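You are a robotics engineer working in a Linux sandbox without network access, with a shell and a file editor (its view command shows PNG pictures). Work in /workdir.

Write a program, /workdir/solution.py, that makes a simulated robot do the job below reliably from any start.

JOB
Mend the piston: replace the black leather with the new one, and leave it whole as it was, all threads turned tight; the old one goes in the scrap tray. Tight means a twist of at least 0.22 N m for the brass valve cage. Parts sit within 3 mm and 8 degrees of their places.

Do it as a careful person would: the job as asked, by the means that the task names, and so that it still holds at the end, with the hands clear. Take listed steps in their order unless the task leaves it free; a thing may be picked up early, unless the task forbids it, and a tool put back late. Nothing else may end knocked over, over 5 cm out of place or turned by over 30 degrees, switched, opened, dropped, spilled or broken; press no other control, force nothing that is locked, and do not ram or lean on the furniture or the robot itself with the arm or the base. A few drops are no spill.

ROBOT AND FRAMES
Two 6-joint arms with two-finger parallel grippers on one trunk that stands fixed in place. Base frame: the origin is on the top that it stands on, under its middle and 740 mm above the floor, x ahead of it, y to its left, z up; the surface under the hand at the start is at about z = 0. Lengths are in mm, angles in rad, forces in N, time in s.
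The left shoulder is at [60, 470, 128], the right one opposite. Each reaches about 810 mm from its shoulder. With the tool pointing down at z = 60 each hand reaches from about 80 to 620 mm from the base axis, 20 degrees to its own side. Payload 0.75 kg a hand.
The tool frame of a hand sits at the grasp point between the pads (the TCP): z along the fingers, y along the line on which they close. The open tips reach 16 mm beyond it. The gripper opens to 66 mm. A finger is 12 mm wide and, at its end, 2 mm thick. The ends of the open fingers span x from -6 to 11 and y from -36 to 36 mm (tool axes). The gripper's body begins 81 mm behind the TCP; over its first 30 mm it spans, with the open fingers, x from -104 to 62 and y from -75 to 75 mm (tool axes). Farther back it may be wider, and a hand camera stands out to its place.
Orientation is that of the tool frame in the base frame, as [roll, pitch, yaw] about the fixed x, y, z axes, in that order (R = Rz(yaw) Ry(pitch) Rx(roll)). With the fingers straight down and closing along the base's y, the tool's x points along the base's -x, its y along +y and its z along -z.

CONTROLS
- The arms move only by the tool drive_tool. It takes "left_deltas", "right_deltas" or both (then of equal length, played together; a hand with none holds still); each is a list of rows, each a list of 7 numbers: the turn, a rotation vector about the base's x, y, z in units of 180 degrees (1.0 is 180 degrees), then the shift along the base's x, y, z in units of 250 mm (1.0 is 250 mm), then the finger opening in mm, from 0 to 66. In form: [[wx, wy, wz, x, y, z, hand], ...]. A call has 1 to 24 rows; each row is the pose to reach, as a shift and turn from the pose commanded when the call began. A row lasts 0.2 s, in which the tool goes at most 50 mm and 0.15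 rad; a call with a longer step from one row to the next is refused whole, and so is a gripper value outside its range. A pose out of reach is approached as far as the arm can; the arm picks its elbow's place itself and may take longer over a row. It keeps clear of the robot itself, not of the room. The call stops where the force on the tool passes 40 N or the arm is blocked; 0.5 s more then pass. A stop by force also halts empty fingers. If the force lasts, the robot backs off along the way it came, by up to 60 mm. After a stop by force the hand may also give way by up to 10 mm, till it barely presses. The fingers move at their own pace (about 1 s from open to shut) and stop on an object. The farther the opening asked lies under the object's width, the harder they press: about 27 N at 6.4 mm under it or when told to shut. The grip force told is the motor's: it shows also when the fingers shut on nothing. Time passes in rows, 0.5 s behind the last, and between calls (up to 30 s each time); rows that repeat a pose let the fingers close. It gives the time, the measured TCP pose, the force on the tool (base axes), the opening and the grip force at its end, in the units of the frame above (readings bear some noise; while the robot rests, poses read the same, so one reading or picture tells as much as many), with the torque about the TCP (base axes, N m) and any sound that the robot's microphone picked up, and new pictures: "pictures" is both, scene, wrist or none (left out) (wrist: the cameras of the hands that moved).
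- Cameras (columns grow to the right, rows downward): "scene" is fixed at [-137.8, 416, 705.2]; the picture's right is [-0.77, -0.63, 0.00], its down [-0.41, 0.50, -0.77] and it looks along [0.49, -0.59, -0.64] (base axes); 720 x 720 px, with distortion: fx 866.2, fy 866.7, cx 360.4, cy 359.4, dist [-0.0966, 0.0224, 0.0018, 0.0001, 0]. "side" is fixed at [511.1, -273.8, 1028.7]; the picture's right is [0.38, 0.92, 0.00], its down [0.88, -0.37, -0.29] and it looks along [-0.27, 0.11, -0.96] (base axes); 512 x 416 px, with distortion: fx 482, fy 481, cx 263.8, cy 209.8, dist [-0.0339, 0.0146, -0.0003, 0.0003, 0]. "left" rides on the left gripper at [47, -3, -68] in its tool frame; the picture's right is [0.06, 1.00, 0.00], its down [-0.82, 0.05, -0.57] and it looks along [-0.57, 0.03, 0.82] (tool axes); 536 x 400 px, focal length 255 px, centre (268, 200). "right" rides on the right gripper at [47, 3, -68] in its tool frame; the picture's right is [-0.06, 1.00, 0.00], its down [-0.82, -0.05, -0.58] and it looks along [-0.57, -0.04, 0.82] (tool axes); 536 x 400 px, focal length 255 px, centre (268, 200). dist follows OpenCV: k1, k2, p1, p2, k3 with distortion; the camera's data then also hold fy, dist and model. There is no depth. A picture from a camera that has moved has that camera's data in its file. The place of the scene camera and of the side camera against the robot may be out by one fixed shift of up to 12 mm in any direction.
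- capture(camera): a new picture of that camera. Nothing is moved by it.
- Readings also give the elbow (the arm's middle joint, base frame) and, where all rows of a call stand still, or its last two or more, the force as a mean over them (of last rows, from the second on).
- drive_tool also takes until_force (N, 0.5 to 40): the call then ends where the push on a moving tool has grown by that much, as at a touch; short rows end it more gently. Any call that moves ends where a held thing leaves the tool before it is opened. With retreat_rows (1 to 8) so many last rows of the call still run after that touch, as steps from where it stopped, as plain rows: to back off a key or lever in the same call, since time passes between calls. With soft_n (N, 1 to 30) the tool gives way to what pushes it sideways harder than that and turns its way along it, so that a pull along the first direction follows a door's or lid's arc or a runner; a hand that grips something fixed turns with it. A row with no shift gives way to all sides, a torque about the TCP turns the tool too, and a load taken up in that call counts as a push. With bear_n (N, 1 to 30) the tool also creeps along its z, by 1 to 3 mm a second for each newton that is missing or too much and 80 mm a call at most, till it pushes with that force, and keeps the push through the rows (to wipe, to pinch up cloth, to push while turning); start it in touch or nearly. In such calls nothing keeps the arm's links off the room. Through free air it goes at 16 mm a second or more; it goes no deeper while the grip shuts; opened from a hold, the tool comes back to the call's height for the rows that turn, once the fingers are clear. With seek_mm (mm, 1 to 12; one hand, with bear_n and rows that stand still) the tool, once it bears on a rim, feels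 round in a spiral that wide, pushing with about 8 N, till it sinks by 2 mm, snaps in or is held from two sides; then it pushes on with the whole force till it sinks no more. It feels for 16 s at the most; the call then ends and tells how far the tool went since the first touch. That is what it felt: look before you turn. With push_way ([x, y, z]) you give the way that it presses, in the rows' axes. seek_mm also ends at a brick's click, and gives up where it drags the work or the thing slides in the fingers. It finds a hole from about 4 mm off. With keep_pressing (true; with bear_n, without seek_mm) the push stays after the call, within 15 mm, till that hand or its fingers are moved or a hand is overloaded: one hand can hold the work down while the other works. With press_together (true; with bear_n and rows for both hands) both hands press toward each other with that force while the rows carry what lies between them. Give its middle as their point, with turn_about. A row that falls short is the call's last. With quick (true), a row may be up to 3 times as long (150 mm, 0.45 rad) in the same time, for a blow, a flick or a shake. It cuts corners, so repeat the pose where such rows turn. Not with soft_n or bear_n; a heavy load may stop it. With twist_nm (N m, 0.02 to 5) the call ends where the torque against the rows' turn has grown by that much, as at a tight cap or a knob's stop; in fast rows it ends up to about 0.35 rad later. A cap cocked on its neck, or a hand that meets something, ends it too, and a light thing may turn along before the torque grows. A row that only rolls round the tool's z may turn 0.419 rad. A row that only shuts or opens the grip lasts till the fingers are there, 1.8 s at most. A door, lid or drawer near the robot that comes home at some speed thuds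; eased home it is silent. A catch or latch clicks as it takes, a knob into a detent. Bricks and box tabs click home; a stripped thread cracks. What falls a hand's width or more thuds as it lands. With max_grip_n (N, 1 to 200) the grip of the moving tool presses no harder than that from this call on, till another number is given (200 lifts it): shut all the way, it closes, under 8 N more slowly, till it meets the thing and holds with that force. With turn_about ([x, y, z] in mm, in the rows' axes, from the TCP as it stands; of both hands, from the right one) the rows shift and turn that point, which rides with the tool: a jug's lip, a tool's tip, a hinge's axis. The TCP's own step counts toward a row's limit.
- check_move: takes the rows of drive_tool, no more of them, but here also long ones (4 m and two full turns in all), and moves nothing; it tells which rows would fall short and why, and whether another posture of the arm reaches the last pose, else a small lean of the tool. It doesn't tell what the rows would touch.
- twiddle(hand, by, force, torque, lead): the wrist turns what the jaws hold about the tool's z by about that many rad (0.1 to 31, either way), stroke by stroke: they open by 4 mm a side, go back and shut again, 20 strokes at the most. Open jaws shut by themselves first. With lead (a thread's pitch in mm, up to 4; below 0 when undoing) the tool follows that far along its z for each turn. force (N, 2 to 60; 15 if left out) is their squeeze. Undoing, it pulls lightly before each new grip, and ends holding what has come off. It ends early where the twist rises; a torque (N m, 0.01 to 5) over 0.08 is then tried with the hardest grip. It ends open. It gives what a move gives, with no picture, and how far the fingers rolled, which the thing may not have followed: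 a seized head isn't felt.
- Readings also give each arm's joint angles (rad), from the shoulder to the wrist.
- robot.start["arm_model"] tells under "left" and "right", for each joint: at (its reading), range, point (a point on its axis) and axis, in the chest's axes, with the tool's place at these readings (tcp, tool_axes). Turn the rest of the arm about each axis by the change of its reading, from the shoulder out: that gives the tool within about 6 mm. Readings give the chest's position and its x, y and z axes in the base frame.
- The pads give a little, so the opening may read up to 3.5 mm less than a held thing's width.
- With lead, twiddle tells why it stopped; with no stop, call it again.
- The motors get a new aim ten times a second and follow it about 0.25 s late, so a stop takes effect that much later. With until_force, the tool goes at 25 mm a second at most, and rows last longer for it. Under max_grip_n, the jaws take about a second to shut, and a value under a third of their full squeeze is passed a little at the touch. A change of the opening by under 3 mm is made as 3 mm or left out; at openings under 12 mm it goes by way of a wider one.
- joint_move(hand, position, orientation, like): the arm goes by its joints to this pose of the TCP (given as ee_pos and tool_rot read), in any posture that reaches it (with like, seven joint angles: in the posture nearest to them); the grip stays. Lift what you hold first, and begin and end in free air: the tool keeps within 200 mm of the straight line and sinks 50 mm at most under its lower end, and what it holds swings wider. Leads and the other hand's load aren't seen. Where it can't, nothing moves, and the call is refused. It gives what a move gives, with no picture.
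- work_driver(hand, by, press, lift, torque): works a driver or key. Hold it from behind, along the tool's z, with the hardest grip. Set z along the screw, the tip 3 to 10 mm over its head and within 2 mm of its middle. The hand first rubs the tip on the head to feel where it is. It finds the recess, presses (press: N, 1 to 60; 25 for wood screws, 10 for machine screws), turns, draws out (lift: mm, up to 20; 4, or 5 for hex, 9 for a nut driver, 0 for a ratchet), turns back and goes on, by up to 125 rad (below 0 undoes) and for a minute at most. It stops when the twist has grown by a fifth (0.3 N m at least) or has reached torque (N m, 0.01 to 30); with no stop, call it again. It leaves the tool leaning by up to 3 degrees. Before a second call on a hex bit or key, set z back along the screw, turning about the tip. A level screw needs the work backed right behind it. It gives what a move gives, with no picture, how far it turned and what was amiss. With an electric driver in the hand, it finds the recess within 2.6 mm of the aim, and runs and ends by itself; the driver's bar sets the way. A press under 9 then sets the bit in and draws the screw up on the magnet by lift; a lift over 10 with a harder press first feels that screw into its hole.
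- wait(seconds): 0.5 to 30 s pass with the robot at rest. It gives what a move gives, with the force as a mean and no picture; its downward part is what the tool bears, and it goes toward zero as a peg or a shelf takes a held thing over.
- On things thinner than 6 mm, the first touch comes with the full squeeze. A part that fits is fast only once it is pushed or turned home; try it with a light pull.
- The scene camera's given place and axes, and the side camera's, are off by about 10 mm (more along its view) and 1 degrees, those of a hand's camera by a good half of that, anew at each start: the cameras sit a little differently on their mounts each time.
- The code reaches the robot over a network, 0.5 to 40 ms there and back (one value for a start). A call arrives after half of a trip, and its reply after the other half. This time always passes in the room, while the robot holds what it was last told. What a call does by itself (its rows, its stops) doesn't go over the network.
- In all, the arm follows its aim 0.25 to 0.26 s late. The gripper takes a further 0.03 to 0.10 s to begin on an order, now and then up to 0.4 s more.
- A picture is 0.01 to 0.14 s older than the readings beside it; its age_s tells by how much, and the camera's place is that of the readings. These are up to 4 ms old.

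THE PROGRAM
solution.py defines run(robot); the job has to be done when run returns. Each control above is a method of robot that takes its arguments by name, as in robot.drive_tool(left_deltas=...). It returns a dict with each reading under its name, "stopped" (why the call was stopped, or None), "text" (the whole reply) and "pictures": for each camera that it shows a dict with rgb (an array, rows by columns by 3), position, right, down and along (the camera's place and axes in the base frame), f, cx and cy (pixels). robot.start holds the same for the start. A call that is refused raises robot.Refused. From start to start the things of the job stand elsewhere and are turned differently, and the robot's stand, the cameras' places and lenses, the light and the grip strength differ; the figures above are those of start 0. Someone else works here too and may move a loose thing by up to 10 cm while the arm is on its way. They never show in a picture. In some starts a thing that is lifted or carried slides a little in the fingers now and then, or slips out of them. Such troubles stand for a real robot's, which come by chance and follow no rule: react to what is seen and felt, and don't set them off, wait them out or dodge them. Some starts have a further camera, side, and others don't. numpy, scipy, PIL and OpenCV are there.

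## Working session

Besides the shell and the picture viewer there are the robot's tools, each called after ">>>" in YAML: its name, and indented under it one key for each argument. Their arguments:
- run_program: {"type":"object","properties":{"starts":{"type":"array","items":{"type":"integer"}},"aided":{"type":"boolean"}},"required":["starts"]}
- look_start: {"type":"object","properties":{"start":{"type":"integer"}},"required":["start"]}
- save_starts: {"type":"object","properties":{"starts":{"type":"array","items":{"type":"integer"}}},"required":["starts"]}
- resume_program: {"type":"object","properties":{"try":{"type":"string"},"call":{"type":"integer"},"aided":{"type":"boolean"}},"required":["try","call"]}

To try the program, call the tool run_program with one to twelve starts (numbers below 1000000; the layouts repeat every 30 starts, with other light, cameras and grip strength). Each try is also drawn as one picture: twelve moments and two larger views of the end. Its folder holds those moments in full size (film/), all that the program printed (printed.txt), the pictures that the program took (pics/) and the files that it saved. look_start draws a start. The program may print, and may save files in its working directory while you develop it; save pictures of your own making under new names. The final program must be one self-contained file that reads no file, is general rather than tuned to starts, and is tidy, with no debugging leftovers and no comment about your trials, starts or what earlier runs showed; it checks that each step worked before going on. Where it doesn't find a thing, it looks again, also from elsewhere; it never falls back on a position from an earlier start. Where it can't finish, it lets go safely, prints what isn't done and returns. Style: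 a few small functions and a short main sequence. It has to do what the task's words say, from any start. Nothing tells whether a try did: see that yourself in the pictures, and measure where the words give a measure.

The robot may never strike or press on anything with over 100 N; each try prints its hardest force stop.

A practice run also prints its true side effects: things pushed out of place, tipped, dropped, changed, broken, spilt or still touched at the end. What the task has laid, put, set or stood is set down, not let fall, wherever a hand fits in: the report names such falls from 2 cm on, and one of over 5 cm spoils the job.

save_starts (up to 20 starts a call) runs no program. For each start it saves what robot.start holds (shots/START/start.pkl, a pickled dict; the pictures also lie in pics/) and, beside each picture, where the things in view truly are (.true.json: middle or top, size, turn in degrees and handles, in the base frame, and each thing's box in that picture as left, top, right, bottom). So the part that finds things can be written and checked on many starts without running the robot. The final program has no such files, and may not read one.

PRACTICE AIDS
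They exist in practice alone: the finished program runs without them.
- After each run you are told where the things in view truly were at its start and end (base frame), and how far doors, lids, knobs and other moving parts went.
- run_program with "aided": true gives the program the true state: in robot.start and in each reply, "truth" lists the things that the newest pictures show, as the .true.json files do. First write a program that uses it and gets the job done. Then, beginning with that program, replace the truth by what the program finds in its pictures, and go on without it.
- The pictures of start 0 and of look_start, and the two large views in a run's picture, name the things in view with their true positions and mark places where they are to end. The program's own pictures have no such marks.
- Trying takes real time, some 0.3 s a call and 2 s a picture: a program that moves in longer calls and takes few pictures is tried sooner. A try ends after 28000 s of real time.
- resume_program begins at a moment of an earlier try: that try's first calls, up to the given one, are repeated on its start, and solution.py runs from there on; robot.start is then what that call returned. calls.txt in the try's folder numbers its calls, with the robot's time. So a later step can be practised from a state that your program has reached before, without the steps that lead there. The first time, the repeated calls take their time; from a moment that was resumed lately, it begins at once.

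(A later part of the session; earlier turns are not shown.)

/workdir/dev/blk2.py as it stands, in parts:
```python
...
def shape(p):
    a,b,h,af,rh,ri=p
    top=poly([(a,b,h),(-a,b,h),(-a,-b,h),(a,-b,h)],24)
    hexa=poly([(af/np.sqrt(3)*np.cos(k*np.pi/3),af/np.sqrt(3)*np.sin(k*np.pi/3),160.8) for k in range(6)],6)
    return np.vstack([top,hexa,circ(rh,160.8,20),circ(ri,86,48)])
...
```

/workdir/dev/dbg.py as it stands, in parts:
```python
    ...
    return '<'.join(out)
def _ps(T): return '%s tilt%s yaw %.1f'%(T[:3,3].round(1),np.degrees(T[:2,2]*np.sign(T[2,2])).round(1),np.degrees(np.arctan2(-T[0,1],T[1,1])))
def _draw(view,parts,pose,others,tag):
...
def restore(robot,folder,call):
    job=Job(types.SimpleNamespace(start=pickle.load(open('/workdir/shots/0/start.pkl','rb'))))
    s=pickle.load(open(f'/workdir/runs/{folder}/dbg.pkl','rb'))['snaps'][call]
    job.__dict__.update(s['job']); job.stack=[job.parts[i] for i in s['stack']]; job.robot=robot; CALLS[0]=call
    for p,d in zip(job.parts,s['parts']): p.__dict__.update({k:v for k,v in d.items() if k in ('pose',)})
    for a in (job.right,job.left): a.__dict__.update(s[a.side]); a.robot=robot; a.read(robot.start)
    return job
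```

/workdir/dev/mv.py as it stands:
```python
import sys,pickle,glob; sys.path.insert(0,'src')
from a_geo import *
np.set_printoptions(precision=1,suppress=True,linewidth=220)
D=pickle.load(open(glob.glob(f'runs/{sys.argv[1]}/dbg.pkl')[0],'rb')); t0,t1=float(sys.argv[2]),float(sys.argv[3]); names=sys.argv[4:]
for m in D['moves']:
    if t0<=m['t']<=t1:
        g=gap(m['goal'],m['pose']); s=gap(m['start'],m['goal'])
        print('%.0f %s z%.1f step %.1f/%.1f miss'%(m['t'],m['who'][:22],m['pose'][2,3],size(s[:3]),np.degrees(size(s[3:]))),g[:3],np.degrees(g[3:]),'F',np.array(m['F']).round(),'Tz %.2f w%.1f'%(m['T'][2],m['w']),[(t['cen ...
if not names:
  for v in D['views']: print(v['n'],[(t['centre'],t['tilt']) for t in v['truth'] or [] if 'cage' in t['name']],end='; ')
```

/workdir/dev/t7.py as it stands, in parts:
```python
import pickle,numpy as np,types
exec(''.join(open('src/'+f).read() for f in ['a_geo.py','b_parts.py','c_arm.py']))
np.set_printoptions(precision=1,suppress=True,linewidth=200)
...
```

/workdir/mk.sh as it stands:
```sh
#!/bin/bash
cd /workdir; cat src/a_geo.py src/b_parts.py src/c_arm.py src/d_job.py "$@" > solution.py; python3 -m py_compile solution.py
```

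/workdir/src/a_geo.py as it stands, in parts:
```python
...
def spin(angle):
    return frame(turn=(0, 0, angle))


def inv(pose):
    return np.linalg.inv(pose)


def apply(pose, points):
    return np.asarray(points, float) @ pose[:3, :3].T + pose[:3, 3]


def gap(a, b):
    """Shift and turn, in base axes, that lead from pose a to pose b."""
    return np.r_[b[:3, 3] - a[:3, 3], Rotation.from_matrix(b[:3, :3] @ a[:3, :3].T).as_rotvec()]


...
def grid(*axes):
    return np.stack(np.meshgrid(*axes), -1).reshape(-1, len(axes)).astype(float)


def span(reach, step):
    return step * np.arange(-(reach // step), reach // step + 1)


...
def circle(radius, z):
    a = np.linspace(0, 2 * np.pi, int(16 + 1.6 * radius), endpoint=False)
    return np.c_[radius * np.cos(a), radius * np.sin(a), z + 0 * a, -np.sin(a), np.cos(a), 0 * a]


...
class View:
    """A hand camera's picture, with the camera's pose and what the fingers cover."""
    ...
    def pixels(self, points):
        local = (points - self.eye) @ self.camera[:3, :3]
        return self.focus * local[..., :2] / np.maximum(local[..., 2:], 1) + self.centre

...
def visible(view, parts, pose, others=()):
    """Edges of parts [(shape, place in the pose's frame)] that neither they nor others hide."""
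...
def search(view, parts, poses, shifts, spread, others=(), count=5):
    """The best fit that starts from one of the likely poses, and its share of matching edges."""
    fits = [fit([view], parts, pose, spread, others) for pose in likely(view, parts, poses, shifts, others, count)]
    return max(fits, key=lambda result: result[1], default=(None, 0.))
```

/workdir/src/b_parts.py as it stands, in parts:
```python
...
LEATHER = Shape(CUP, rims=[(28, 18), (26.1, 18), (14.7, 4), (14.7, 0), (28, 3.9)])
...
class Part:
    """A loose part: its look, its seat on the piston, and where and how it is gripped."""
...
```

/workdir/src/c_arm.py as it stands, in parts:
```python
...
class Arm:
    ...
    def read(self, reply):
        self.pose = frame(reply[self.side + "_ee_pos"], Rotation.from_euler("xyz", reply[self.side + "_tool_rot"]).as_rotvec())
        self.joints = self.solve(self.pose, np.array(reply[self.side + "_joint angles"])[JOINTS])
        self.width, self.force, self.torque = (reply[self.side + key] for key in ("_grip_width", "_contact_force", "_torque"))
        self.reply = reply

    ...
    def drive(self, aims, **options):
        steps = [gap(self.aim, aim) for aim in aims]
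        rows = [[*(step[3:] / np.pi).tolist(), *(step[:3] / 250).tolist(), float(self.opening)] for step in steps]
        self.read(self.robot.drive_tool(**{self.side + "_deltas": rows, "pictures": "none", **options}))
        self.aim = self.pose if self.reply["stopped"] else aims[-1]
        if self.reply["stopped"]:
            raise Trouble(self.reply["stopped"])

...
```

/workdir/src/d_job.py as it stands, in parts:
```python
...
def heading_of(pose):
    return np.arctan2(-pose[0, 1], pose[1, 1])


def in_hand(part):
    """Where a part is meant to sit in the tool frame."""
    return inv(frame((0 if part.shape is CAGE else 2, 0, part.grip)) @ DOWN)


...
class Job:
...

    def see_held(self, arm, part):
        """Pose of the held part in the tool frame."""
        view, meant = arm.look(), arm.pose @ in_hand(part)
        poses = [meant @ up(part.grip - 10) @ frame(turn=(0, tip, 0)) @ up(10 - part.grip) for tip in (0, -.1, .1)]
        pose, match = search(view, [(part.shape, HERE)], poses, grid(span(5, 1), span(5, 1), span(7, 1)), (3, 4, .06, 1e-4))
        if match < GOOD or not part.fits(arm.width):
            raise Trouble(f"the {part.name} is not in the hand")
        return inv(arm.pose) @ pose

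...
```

View /workdir/pics/a.png

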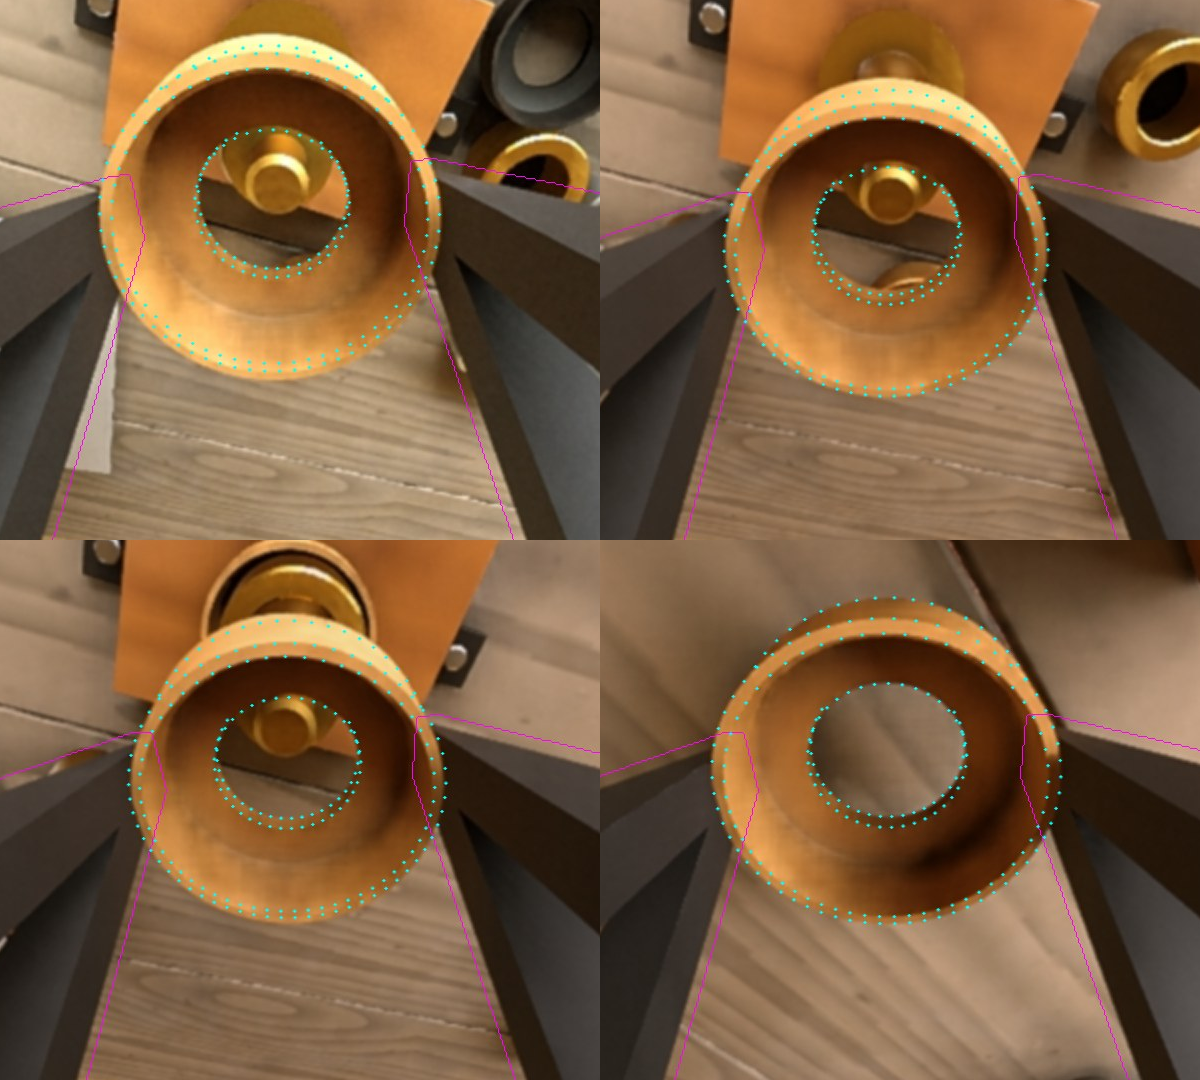

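View /workdir/pics/b.png

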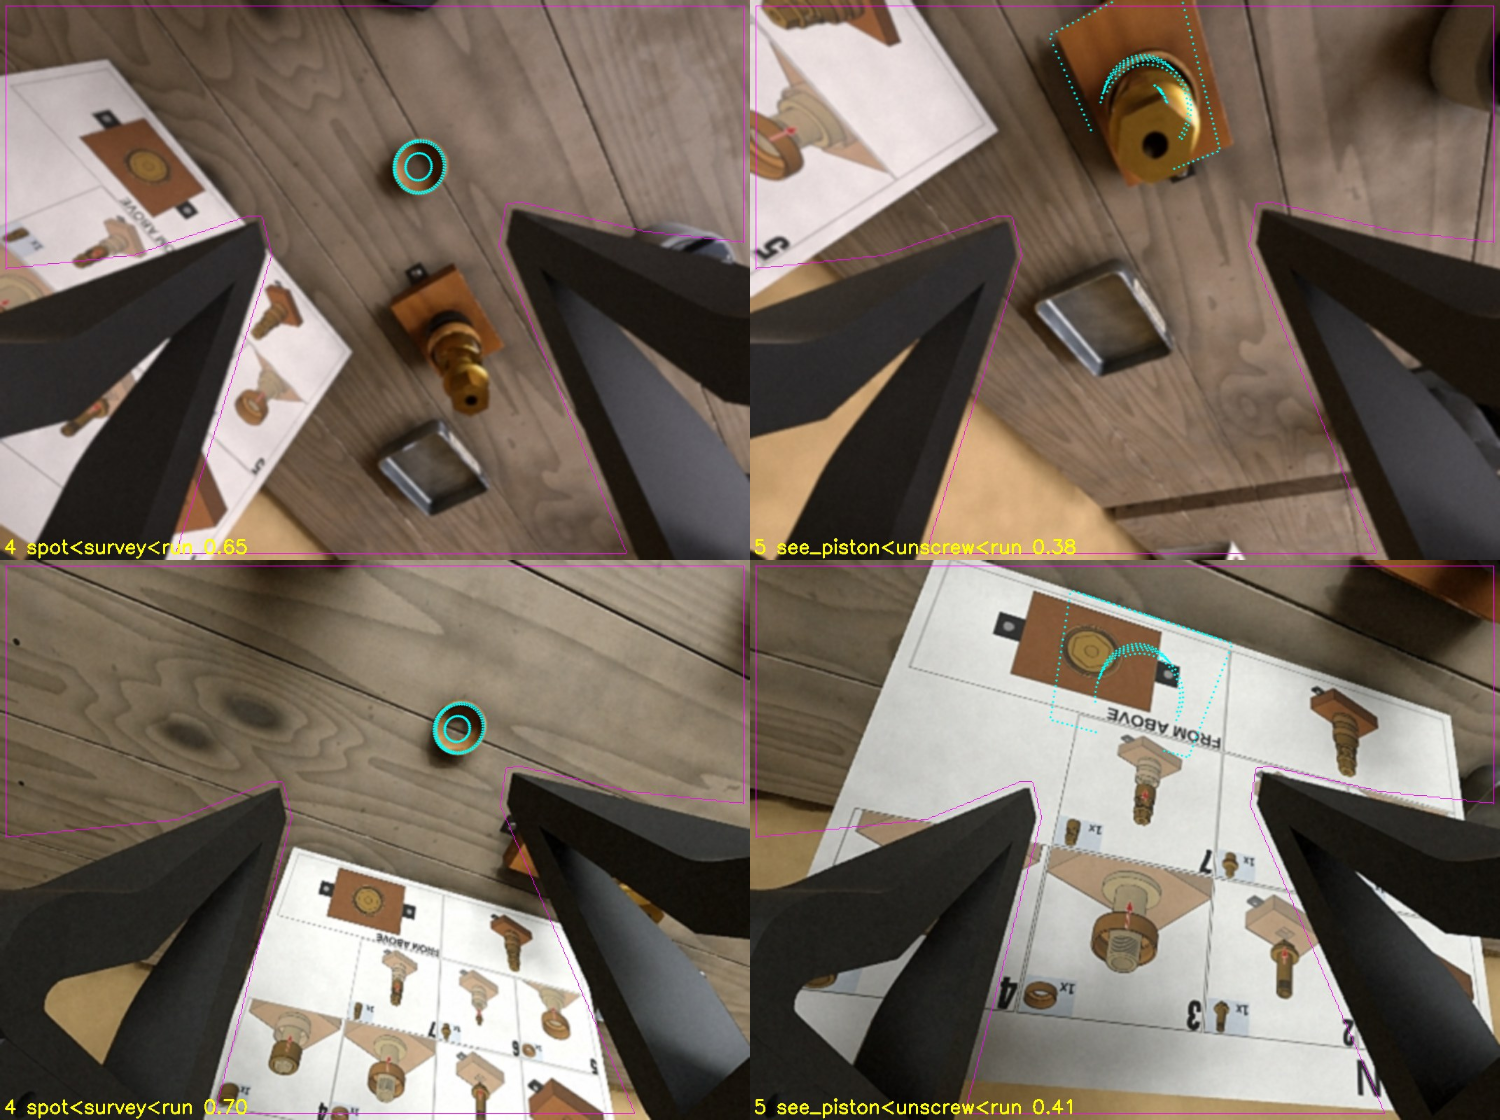

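```bash
cd /workdir; python3 dev/mv.py 019_start5 315 330 ring body | cut -c1-260; cat > dev/off.py <<'E'
import pickle,numpy as np,types,glob,sys,time
exec(''.join(open('/workdir/src/'+f).read() for f in ['a_geo.py','b_parts.py','c_arm.py','d_job.py']))
np.set_printoptions(precision=2,suppress=True,linewidth=200)
def load(run): return pickle.load(open(f'/workdir/runs/{run}/dbg.pkl','rb'))
def mkview(v):
    rgb=cv2.imdecode(v['rgb'],1); w=View(dict(rgb=rgb,f=v['f'],cx=268,cy=200),v['camera']); w.free=np.unpackbits(v['free']).reshape(400,536).astype(np.float32); return w
def ps(T): return '%s tilt%s yaw %.1f'%(T[:3,3].round(1),np.degrees(T[:2,2]*np.sign(T[2,2])).round(1),np.degrees(np.arctan2(-T[0,1],T[1,1])))
def draw(view,parts=None,pose=None,others=(),tag='',k=2):
    im=cv2.resize(np.clip(view.image,0,255).astype(np.uint8),None,fx=k,fy=k,interpolation=cv2.INTER_CUBIC)
    if pose is not None:
        for u in view.pixels(apply(pose,visible(view,parts,pose,others)[:,:3])): cv2.circle(im,tuple(np.round(((np.clip(u,-999,999)+.5)*k-.5)*16).astype(int)),12,(0,255,255),-1,cv2.LINE_AA,4)
    cv2.putText(im,tag,(5,im.shape[0]-8),0,.45*k,(255,255,0),1); return im[...,::-1]
def sheet(ims,out,cols=3):
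    ims=list(ims)+[ims[0]*0]*(-len(ims)%cols); cv2.imwrite('/workdir/pics/'+out,np.vstack([np.hstack(ims[i:i+cols]) for i in range(0,len(ims),cols)]))
E
cat > dev/t8.py <<'E'
exec(open('/workdir/dev/off.py').read())
part=Part('l',LEATHER,'warm',38,18,21,56); ims=[]
for run in ['019_start1','019_start2','019_start9']:
  for v in load(run)['views']:
    if v['who'].startswith('see_held') and v['width']>48:
        view=mkview(v); meant=v['pose']@in_hand(part); res=[]
        for sx,sy in [(1,1),(1.015,.985),(1.03,.97),(1.045,.955),(1.06,.94),(1.03,.955),(1.045,.97),(1.03,.94)]:
            S=np.diag([sx,sy,1,1]); P=[(LEATHER,S)]
            pose,m=search(view,P,[meant],grid(span(5,1),span(5,1),span(7,1)),(3,4,.06,1e-4)); res.append((m,sx,sy,pose))
        m,sx,sy,pose=max(res,key=lambda r:r[0]); print(run,v['n'],v['width'],np.array([r[0] for r in res]),sx,sy,ps(inv(v['pose'])@pose))
        if v['width']<52.5: ims.append(draw(view,[(LEATHER,np.diag([sx,sy,1,1]))],pose)[100:620,280:820])
sheet(ims,'a.png')
E
python3 dev/t8.py
```

```text
316 settle<take_off<run z108.6 step 38.3/0.2 miss [-2.5  0.6  0. ] [-0.4  0.1 -0.1] F [1. 2. 4.] Tz -0.04 w66.1 [([295.0, -120.0, 61.0], 0, -89.0), ([295.0, -120.0, 55.0], 0, -88.0)]
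317 settle<take_off<run z107.4 step 2.5/0.4 miss [ 1.2 -0.5 -1.2] [-0.4  0.1 -0.2] F [-6. -8. -1.] Tz -0.06 w66.1 [([295.0, -120.0, 61.0], 0, -89.0), ([295.0, -120.0, 55.0], 0, -88.0)]
318 lower<take_off<run z97.5 step 10.9/0.4 miss [ 0.9 -0.3  0.9] [-0.2  0.1 -0.1] F [1. 1. 4.] Tz 0.02 w66.1 [([295.0, -120.0, 61.0], 0, -89.0), ([295.0, -120.0, 55.0], 0, -88.0)]
320 lower<take_off<run z85.1 step 12.9/0.2 miss [ 0.4 -0.4  0.5] [-0.2  0.1 -0.1] F [2. 2. 4.] Tz 0.05 w66.1 [([295.0, -120.0, 61.0], 0, -89.0), ([295.0, -120.0, 55.0], 0, -88.0)]
322 lower<take_off<run z72.6 step 12.5/0.2 miss [-0.6 -1.  -0. ] [-0.2  0.1  0. ] F [0. 3. 4.] Tz 0.01 w66.1 [([295.0, -120.0, 61.0], 0, -89.0), ([295.0, -120.0, 55.0], 0, -88.0)]
325 draw_off<take_off<run z78.4 step 13.4/0.0 miss [-0.2  0.3 -6.4] [-0.3  0.2  0.1] F [ 0.  1. -9.] Tz 0.05 w43.4 [([295.0, -120.0, 61.0], 0, -88.0), ([295.0, -121.0, 62.0], 0, -87.0)]
326 draw_off<take_off<run z98.0 step 19.8/0.4 miss [ 0.   0.1 -0.2] [-0.4  0.1 -0.1] F [ 1.  1. -9.] Tz -0.01 w43.4 [([295.0, -120.0, 61.0], 0, -88.0), ([295.0, -121.0, 82.0], 0, -87.0)]
019_start1 20 53.9 [0.82 0.66 0.54 0.49 0.44 0.52 0.51 0.47] 1 1 [ 1.4 -0.1 20.8] tilt[0. 0.] yaw 0.0
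019_start1 24 54.0 [0.65 0.61 0.53 0.48 0.46 0.52 0.53 0.47] 1 1 [ 3.2 -0.1 19.8] tilt[2.1 0.2] yaw 0.0
019_start1 27 50.6 [0.49 0.54 0.73 0.8  0.74 0.82 0.79 0.81] 1.03 0.955 [ 1.2 -0.2 21.9] tilt[ 0.3 -0.2] yaw -0.0
019_start2 20 53.2 [0.86 0.71 0.59 0.5  0.46 0.52 0.56 0.49] 1 1 [ 2.3  0.1 20.5] tilt[-0.1  0.7] yaw -0.0
019_start2 24 53.6 [0.64 0.62 0.54 0.46 0.41 0.51 0.47 0.44] 1 1 [ 1.  -0.1 23. ] tilt[ 5.2 -0.3] yaw -0.0
019_start2 28 50.5 [0.52 0.6  0.76 0.8  0.74 0.82 0.78 0.81] 1.03 0.955 [-1.4 -0.3 21.3] tilt[ 0.9 -0.2] yaw -0.0
019_start2 34 49.8 [0.52 0.59 0.73 0.78 0.71 0.8  0.77 0.79] 1.03 0.955 [-0.9 -0.  24.3] tilt[3.3 0.1] yaw 0.0
019_start9 20 53.4 [0.78 0.63 0.53 0.45 0.41 0.48 0.48 0.45] 1 1 [ 3.4  0.1 17.9] tilt[-0.1  0.5] yaw -0.0
019_start9 24 53.4 [0.56 0.55 0.5  0.45 0.4  0.45 0.47 0.42] 1 1 [ 6.4  0.1 20.6] tilt[2.4 0.5] yaw 0.0
019_start9 28 50.1 [0.51 0.56 0.58 0.75 0.73 0.7  0.65 0.79] 1.03 0.94 [ 2.   0.1 22.6] tilt[ 0.5 -0.1] yaw -0.0
019_start9 36 50.1 [0.54 0.54 0.64 0.76 0.73 0.73 0.7  0.79] 1.03 0.94 [-0.5  0.2 21.1] tilt[0.3 0.7] yaw 0.0
```

View /workdir/pics/a.png

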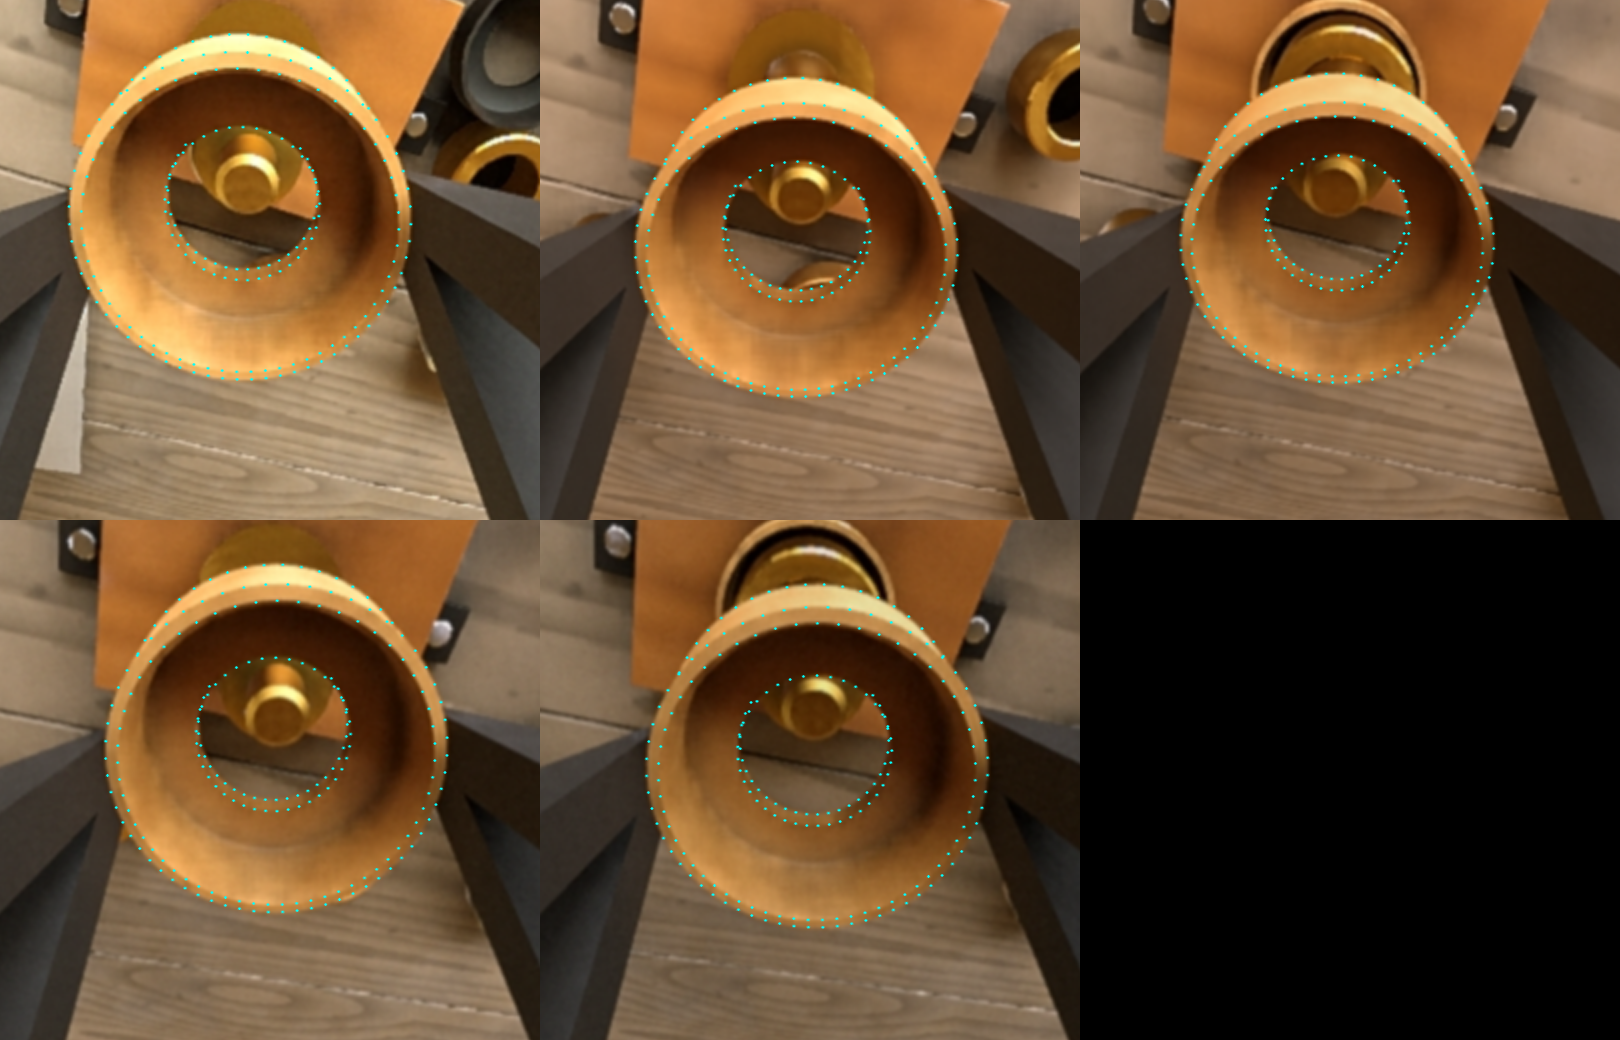

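```bash
cd /workdir; cat > dev/x4.py <<'E'
def run(robot):
    job=restore(robot,'019_start9',504); a=job.right
    def tr(): return [(t['centre'][2],t['tilt'],t['yaw']) for t in a.reply.get('truth') or [] if 'cage' in t['name'] or 'body' in t['name']]
    h0=heading_of(a.pose); T=[]
    def step(d):
        a.drive([a.aim@spin(-d)]*3)
        print('%.1f lag %.1f'%(np.degrees(heading_of(a.pose)-h0),np.degrees(gap(a.pose,a.aim)[5])),'Tz %.2f'%a.torque[2],a.torque[:2],'w',a.width,tr(),[l for l in a.reply['text'].split('\n') if 'ound' in l or 'hear' in l])
        return a.torque[2]
    a.drive([a.aim@spin(.25*k) for k in range(1,3)])
    for i in range(80):
        t=step(-.1 if i<5 else -.05)
        if abs(t)>.75: break
    for i in range(4): step(.03)
    print(a.reply['text'])
E
./mk.sh dev/dbg.py dev/x4.py
```

```text
(no output)
```

>>> resume_program:
  try: "019_start9"
  call: 504
  aided: true

```text
start 9: the program ran to its end; ended at 846 s after 66 calls; force stops 0; side effects: piston cage is still touched; picture: runs/020_start9/film.png
truly, at the start (base frame, mm): piston body middle [295.0, -170.0, 61.0], turned -90.0 degrees; new leather middle [212.0, -264.0, 9.0], turned -126.0 degrees; brass spacer ring middle [295.0, -170.0, 55.0], turned -90.0 degrees; new leather middle [295.0, -170.0, 77.0], turned -90.0 degrees; brass poppet middle [295.0, -170.0, 109.0], turned -90.0 degrees; brass valve cage middle [295.0, -170.0, 116.0], turned -90.0 degrees; black leather middle [295.0, -170.0, 47.0], turned -90.0 degrees; scrap tray top [362.0, 33.0, 4.0], turned 16.0 degrees; piston leaflet middle [474.0, -529.0, 133.0], turned -104.0 degrees
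truly, at the end (base frame, mm): piston body middle [294.0, -170.0, 61.0], turned -91.0 degrees; new leather middle [295.0, -170.0, 47.0], turned -170.0 degrees; brass spacer ring middle [295.0, -170.0, 55.0], turned -90.0 degrees; new leather middle [295.0, -170.0, 77.0], turned 125.0 degrees; brass poppet middle [293.0, -170.0, 109.0], turned -93.0 degrees; brass valve cage middle [294.0, -170.0, 116.0], turned -7.0 degrees; black leather middle [139.0, 19.0, 9.0], turned -25.0 degrees; scrap tray top [362.0, 33.0, 4.0], turned 16.0 degrees; scrap tray middle [362.0, 33.0, 15.0], turned -74.0 degrees; piston leaflet middle [474.0, -529.0, 133.0], turned -104.0 degrees
 0.36] w 30.9 [(61.0, 1, -92.0), (117.0, 1, 29.0)] []
-177.4 lag -0.2 Tz 0.05 [0.47, 0.01] w 30.9 [(61.0, 1, -92.0), (117.0, 1, 25.0)] []
-180.3 lag -0.2 Tz 0.06 [0.48, -0.03] w 30.9 [(61.0, 1, -92.0), (117.0, 1, 23.0)] []
-182.9 lag -0.5 Tz 0.07 [-0.29, 0.29] w 30.9 [(61.0, 1, -92.0), (117.0, 1, 20.0)] []
-185.5 lag -0.7 Tz 0.08 [-0.28, 0.33] w 30.9 [(61.0, 1, -92.0), (117.0, 1, 17.0)] []
-188.7 lag -0.4 Tz 0.05 [0.11, 0.17] w 30.9 [(61.0, 1, -92.0), (117.0, 1, 14.0)] []
-191.4 lag -0.6 Tz 0.05 [0.37, 0.0] w 30.9 [(61.0, 1, -92.0), (117.0, 1, 11.0)] []
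-194.2 lag -0.6 Tz 0.06 [0.44, 0.0] w 30.9 [(61.0, 1, -92.0), (117.0, 1, 9.0)] []
-197.5 lag -0.3 Tz 0.04 [0.42, 0.01] w 30.9 [(61.0, 1, -92.0), (117.0, 1, 5.0)] []
-200.0 lag -0.5 Tz 0.07 [-0.27, 0.29] w 30.9 [(61.0, 1, -92.0), (117.0, 1, 3.0)] []
-203.0 lag -0.5 Tz 0.08 [0.42, 0.03] w 30.9 [(61.0, 1, -92.0), (117.0, 1, 0.0)] []
-205.9 lag -0.4 Tz 0.11 [0.29, 0.04] w 30.9 [(61.0, 1, -92.0), (116.0, 1, -3.0)] []
-206.9 lag -2.3 Tz 0.38 [0.21, -0.12] w 30.9 [(61.0, 1, -92.0), (117.0, 1, -4.0)] []
-210.0 lag -2.1 Tz 0.24 [-0.12, 0.28] w 30.9 [(61.0, 1, -92.0), (116.0, 1, -6.0)] []
-212.0 lag -2.9 Tz 0.50 [0.27, -0.14] w 30.9 [(61.0, 1, -92.0), (117.0, 1, -8.0)] []
-212.6 lag -5.1 Tz 0.77 [-0.07, 0.27] w 30.9 [(61.0, 1, -93.0), (117.0, 1, -9.0)] []
-212.7 lag -3.4 Tz 0.61 [0.25, -0.05] w 30.9 [(61.0, 1, -93.0), (117.0, 1, -9.0)] []
-212.6 lag -1.7 Tz 0.40 [0.12, -0.07] w 30.9 [(61.0, 1, -92.0), (117.0, 1, -8.0)] []
-212.5 lag -0.1 Tz 0.03 [-0.12, -0.05] w 30.9 [(61.0, 1, -92.0), (116.0, 1, -8.0)] []
-211.3 lag 0.4 Tz -0.02 [0.06, 0.03] w 30.9 [(61.0, 1, -91.0), (116.0, 1, -7.0)] []
time_s: 846.4
left_ee_pos: [259.7, 402.9, 301.8]
left_tool_rot: [3.138, 0.0, 3.135]
left_contact_force: [-0.9, 0.0, -0.4]
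left_mean force: [-0.01, 0.31, 0.15]
left_torque: [-0.02, -0.03, 0.01]
left_grip_width: 66.0
left_finger_force: 0.1
left_joint angles: [0.326, -0.457, 0.0, 1.765, -0.003, 1.834, 0.318]
left_elbow: [-15.0, 494.9, 423.9]
right_ee_pos: [293.0, -164.7, 161.0]
right_tool_rot: [3.077, 0.014, 1.431]
right_contact_force: [-2.9, -4.4, 0.3]
right_mean force: [-3.41, -3.77, -0.2]
right_torque: [0.06, 0.03, -0.02]
right_grip_width: 30.9
right_finger_force: 30.7
right_joint angles: [0.951, 0.091, 0.0, 1.684, -0.065, 1.349, 2.674]
right_elbow: [110.1, -398.9, 421.0]
right joints allow a turn about the tool's z of: [0.349, -5.585]
chest position: [0.1, 0.0, 128.0]
chest axes: [[1.0, 0.0, 0.0], [0.0, 1.0, 0.0], [0.0, 0.0, 1.0]]
```

```bash
cd /workdir; cat runs/020_start9/printed.txt | head -90 | cut -c1-200
```

```text
-34.0 lag -0.5 Tz 0.03 [-0.37, 0.44] w 30.9 [(61.0, 0, -92.0), (117.0, 0, 169.0)] []
-39.7 lag -0.6 Tz 0.05 [-0.31, 0.43] w 30.9 [(61.0, 0, -93.0), (117.0, 0, 163.0)] []
-45.5 lag -0.6 Tz 0.01 [-0.28, 0.41] w 30.9 [(61.0, 0, -93.0), (117.0, 0, 158.0)] []
-51.5 lag -0.2 Tz 0.00 [0.16, 0.24] w 30.9 [(61.0, 0, -93.0), (117.0, 0, 152.0)] []
-57.3 lag -0.2 Tz 0.06 [0.16, 0.19] w 30.9 [(61.0, 0, -93.0), (117.0, 0, 146.0)] []
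-59.7 lag -0.6 Tz 0.05 [-0.04, 0.13] w 30.9 [(61.0, 0, -93.0), (117.0, 0, 143.0)] []
-62.8 lag -0.4 Tz 0.00 [0.06, 0.27] w 30.9 [(61.0, 0, -93.0), (117.0, 0, 140.0)] []
-65.9 lag -0.2 Tz 0.01 [0.11, 0.23] w 30.9 [(61.0, 0, -93.0), (117.0, 0, 137.0)] []
-68.7 lag -0.2 Tz 0.01 [0.26, 0.17] w 30.9 [(61.0, 0, -93.0), (117.0, 0, 134.0)] []
-71.6 lag -0.3 Tz 0.08 [0.37, -0.01] w 30.9 [(61.0, 1, -93.0), (117.0, 1, 132.0)] []
-74.2 lag -0.5 Tz 0.06 [0.09, -0.07] w 30.9 [(61.0, 0, -93.0), (117.0, 0, 129.0)] []
-77.3 lag -0.3 Tz 0.02 [-0.02, 0.4] w 30.9 [(61.0, 1, -92.0), (117.0, 1, 126.0)] []
-80.0 lag -0.4 Tz 0.07 [0.16, -0.12] w 30.9 [(61.0, 1, -92.0), (117.0, 1, 123.0)] []
-82.7 lag -0.6 Tz 0.04 [-0.32, 0.37] w 30.9 [(61.0, 0, -93.0), (117.0, 0, 120.0)] []
-85.7 lag -0.4 Tz 0.05 [-0.34, 0.39] w 30.9 [(61.0, 0, -93.0), (117.0, 0, 117.0)] []
-88.7 lag -0.3 Tz 0.06 [0.31, 0.04] w 30.9 [(61.0, 0, -93.0), (117.0, 0, 114.0)] []
-91.5 lag -0.3 Tz 0.09 [0.03, -0.04] w 30.9 [(61.0, 1, -92.0), (117.0, 1, 111.0)] []
-94.6 lag -0.2 Tz 0.03 [0.12, 0.26] w 30.9 [(61.0, 1, -92.0), (117.0, 1, 109.0)] []
-97.0 lag -0.6 Tz 0.07 [-0.18, 0.08] w 30.9 [(61.0, 1, -92.0), (117.0, 1, 106.0)] []
-100.2 lag -0.2 Tz 0.03 [0.06, 0.29] w 30.9 [(61.0, 1, -92.0), (117.0, 1, 103.0)] []
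-103.0 lag -0.3 Tz 0.04 [0.3, 0.03] w 30.9 [(61.0, 1, -92.0), (117.0, 1, 100.0)] []
-106.0 lag -0.1 Tz 0.00 [0.08, 0.22] w 30.9 [(61.0, 1, -92.0), (117.0, 1, 97.0)] []
-108.7 lag -0.4 Tz 0.07 [-0.17, 0.02] w 30.9 [(61.0, 1, -92.0), (117.0, 1, 94.0)] []
-111.6 lag -0.3 Tz 0.01 [0.14, 0.19] w 30.9 [(61.0, 1, -92.0), (117.0, 1, 91.0)] []
-114.4 lag -0.4 Tz 0.05 [0.13, 0.2] w 30.9 [(61.0, 1, -92.0), (117.0, 1, 89.0)] []
-117.2 lag -0.4 Tz 0.07 [-0.05, 0.01] w 30.9 [(61.0, 1, -92.0), (117.0, 1, 86.0)] []
-120.0 lag -0.4 Tz 0.05 [0.09, 0.17] w 30.9 [(61.0, 1, -92.0), (117.0, 1, 83.0)] []
-123.0 lag -0.3 Tz 0.03 [0.29, 0.1] w 30.9 [(61.0, 1, -92.0), (117.0, 1, 80.0)] []
-125.6 lag -0.5 Tz 0.06 [-0.1, 0.05] w 30.9 [(61.0, 1, -92.0), (117.0, 1, 77.0)] []
-128.7 lag -0.3 Tz 0.04 [0.22, 0.16] w 30.9 [(61.0, 1, -92.0), (117.0, 1, 74.0)] []
-131.5 lag -0.4 Tz 0.02 [0.27, 0.15] w 30.9 [(61.0, 1, -92.0), (117.0, 1, 71.0)] []
-134.3 lag -0.4 Tz 0.10 [0.2, -0.25] w 30.9 [(61.0, 1, -92.0), (117.0, 1, 69.0)] []
-137.3 lag -0.3 Tz 0.11 [0.19, -0.24] w 30.9 [(61.0, 1, -92.0), (117.0, 1, 66.0)] []
-140.2 lag -0.3 Tz 0.05 [0.36, -0.04] w 30.9 [(61.0, 1, -92.0), (117.0, 1, 63.0)] []
-143.1 lag -0.2 Tz 0.07 [0.37, 0.01] w 30.9 [(61.0, 1, -92.0), (117.0, 1, 60.0)] []
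-145.9 lag -0.3 Tz 0.03 [0.14, 0.17] w 30.9 [(61.0, 1, -92.0), (117.0, 1, 57.0)] []
-148.7 lag -0.3 Tz 0.04 [0.52, -0.09] w 30.9 [(61.0, 1, -92.0), (117.0, 1, 54.0)] []
-151.7 lag -0.2 Tz 0.05 [0.52, -0.05] w 30.9 [(61.0, 1, -92.0), (117.0, 1, 51.0)] []
-154.0 lag -0.7 Tz 0.08 [-0.26, 0.32] w 30.9 [(61.0, 1, -92.0), (117.0, 1, 49.0)] []
-157.3 lag -0.3 Tz 0.02 [0.29, 0.12] w 30.9 [(61.0, 1, -92.0), (117.0, 1, 46.0)] []
-160.4 lag -0.1 Tz 0.03 [0.12, 0.36] w 30.9 [(61.0, 1, -92.0), (117.0, 1, 43.0)] []
-163.1 lag -0.2 Tz 0.07 [0.48, -0.02] w 30.9 [(61.0, 1, -92.0), (117.0, 1, 40.0)] []
-166.0 lag -0.2 Tz 0.04 [0.17, 0.34] w 30.9 [(61.0, 1, -92.0), (117.0, 1, 37.0)] []
-168.5 lag -0.6 Tz 0.11 [0.26, -0.17] w 30.9 [(61.0, 1, -92.0), (117.0, 1, 34.0)] []
-171.5 lag -0.4 Tz 0.05 [0.43, -0.03] w 30.9 [(61.0, 1, -92.0), (117.0, 1, 31.0)] []
-174.0 lag -0.8 Tz 0.06 [-0.37, 0.36] w 30.9 [(61.0, 1, -92.0), (117.0, 1, 29.0)] []
-177.4 lag -0.2 Tz 0.05 [0.47, 0.01] w 30.9 [(61.0, 1, -92.0), (117.0, 1, 25.0)] []
-180.3 lag -0.2 Tz 0.06 [0.48, -0.03] w 30.9 [(61.0, 1, -92.0), (117.0, 1, 23.0)] []
-182.9 lag -0.5 Tz 0.07 [-0.29, 0.29] w 30.9 [(61.0, 1, -92.0), (117.0, 1, 20.0)] []
-185.5 lag -0.7 Tz 0.08 [-0.28, 0.33] w 30.9 [(61.0, 1, -92.0), (117.0, 1, 17.0)] []
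-188.7 lag -0.4 Tz 0.05 [0.11, 0.17] w 30.9 [(61.0, 1, -92.0), (117.0, 1, 14.0)] []
-191.4 lag -0.6 Tz 0.05 [0.37, 0.0] w 30.9 [(61.0, 1, -92.0), (117.0, 1, 11.0)] []
-194.2 lag -0.6 Tz 0.06 [0.44, 0.0] w 30.9 [(61.0, 1, -92.0), (117.0, 1, 9.0)] []
-197.5 lag -0.3 Tz 0.04 [0.42, 0.01] w 30.9 [(61.0, 1, -92.0), (117.0, 1, 5.0)] []
-200.0 lag -0.5 Tz 0.07 [-0.27, 0.29] w 30.9 [(61.0, 1, -92.0), (117.0, 1, 3.0)] []
-203.0 lag -0.5 Tz 0.08 [0.42, 0.03] w 30.9 [(61.0, 1, -92.0), (117.0, 1, 0.0)] []
-205.9 lag -0.4 Tz 0.11 [0.29, 0.04] w 30.9 [(61.0, 1, -92.0), (116.0, 1, -3.0)] []
-206.9 lag -2.3 Tz 0.38 [0.21, -0.12] w 30.9 [(61.0, 1, -92.0), (117.0, 1, -4.0)] []
-210.0 lag -2.1 Tz 0.24 [-0.12, 0.28] w 30.9 [(61.0, 1, -92.0), (116.0, 1, -6.0)] []
-212.0 lag -2.9 Tz 0.50 [0.27, -0.14] w 30.9 [(61.0, 1, -92.0), (117.0, 1, -8.0)] []
-212.6 lag -5.1 Tz 0.77 [-0.07, 0.27] w 30.9 [(61.0, 1, -93.0), (117.0, 1, -9.0)] []
-212.7 lag -3.4 Tz 0.61 [0.25, -0.05] w 30.9 [(61.0, 1, -93.0), (117.0, 1, -9.0)] []
-212.6 lag -1.7 Tz 0.40 [0.12, -0.07] w 30.9 [(61.0, 1, -92.0), (117.0, 1, -8.0)] []
-212.5 lag -0.1 Tz 0.03 [-0.12, -0.05] w 30.9 [(61.0, 1, -92.0), (116.0, 1, -8.0)] []
-211.3 lag 0.4 Tz -0.02 [0.06, 0.03] w 30.9 [(61.0, 1, -91.0), (116.0, 1, -7.0)] []
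time_s: 846.4
left_ee_pos: [259.7, 402.9, 301.8]
left_tool_rot: [3.138, 0.0, 3.135]
left_contact_force: [-0.9, 0.0, -0.4]
left_mean force: [-0.01, 0.31, 0.15]
left_torque: [-0.02, -0.03, 0.01]
left_grip_width: 66.0
left_finger_force: 0.1
left_joint angles: [0.326, -0.457, 0.0, 1.765, -0.003, 1.834, 0.318]
left_elbow: [-15.0, 494.9, 423.9]
right_ee_pos: [293.0, -164.7, 161.0]
right_tool_rot: [3.077, 0.014, 1.431]
right_contact_force: [-2.9, -4.4, 0.3]
right_mean force: [-3.41, -3.77, -0.2]
right_torque: [0.06, 0.03, -0.02]
right_grip_width: 30.9
right_finger_force: 30.7
right_joint angles: [0.951, 0.091, 0.0, 1.684, -0.065, 1.349, 2.674]
right_elbow: [110.1, -398.9, 421.0]
right joints allow a turn about the tool's z of: [0.349, -5.585]
chest position: [0.1, 0.0, 128.0]
chest axes: [[1.0, 0.0, 0.0], [0.0, 1.0, 0.0], [0.0, 0.0, 1.0]]
```

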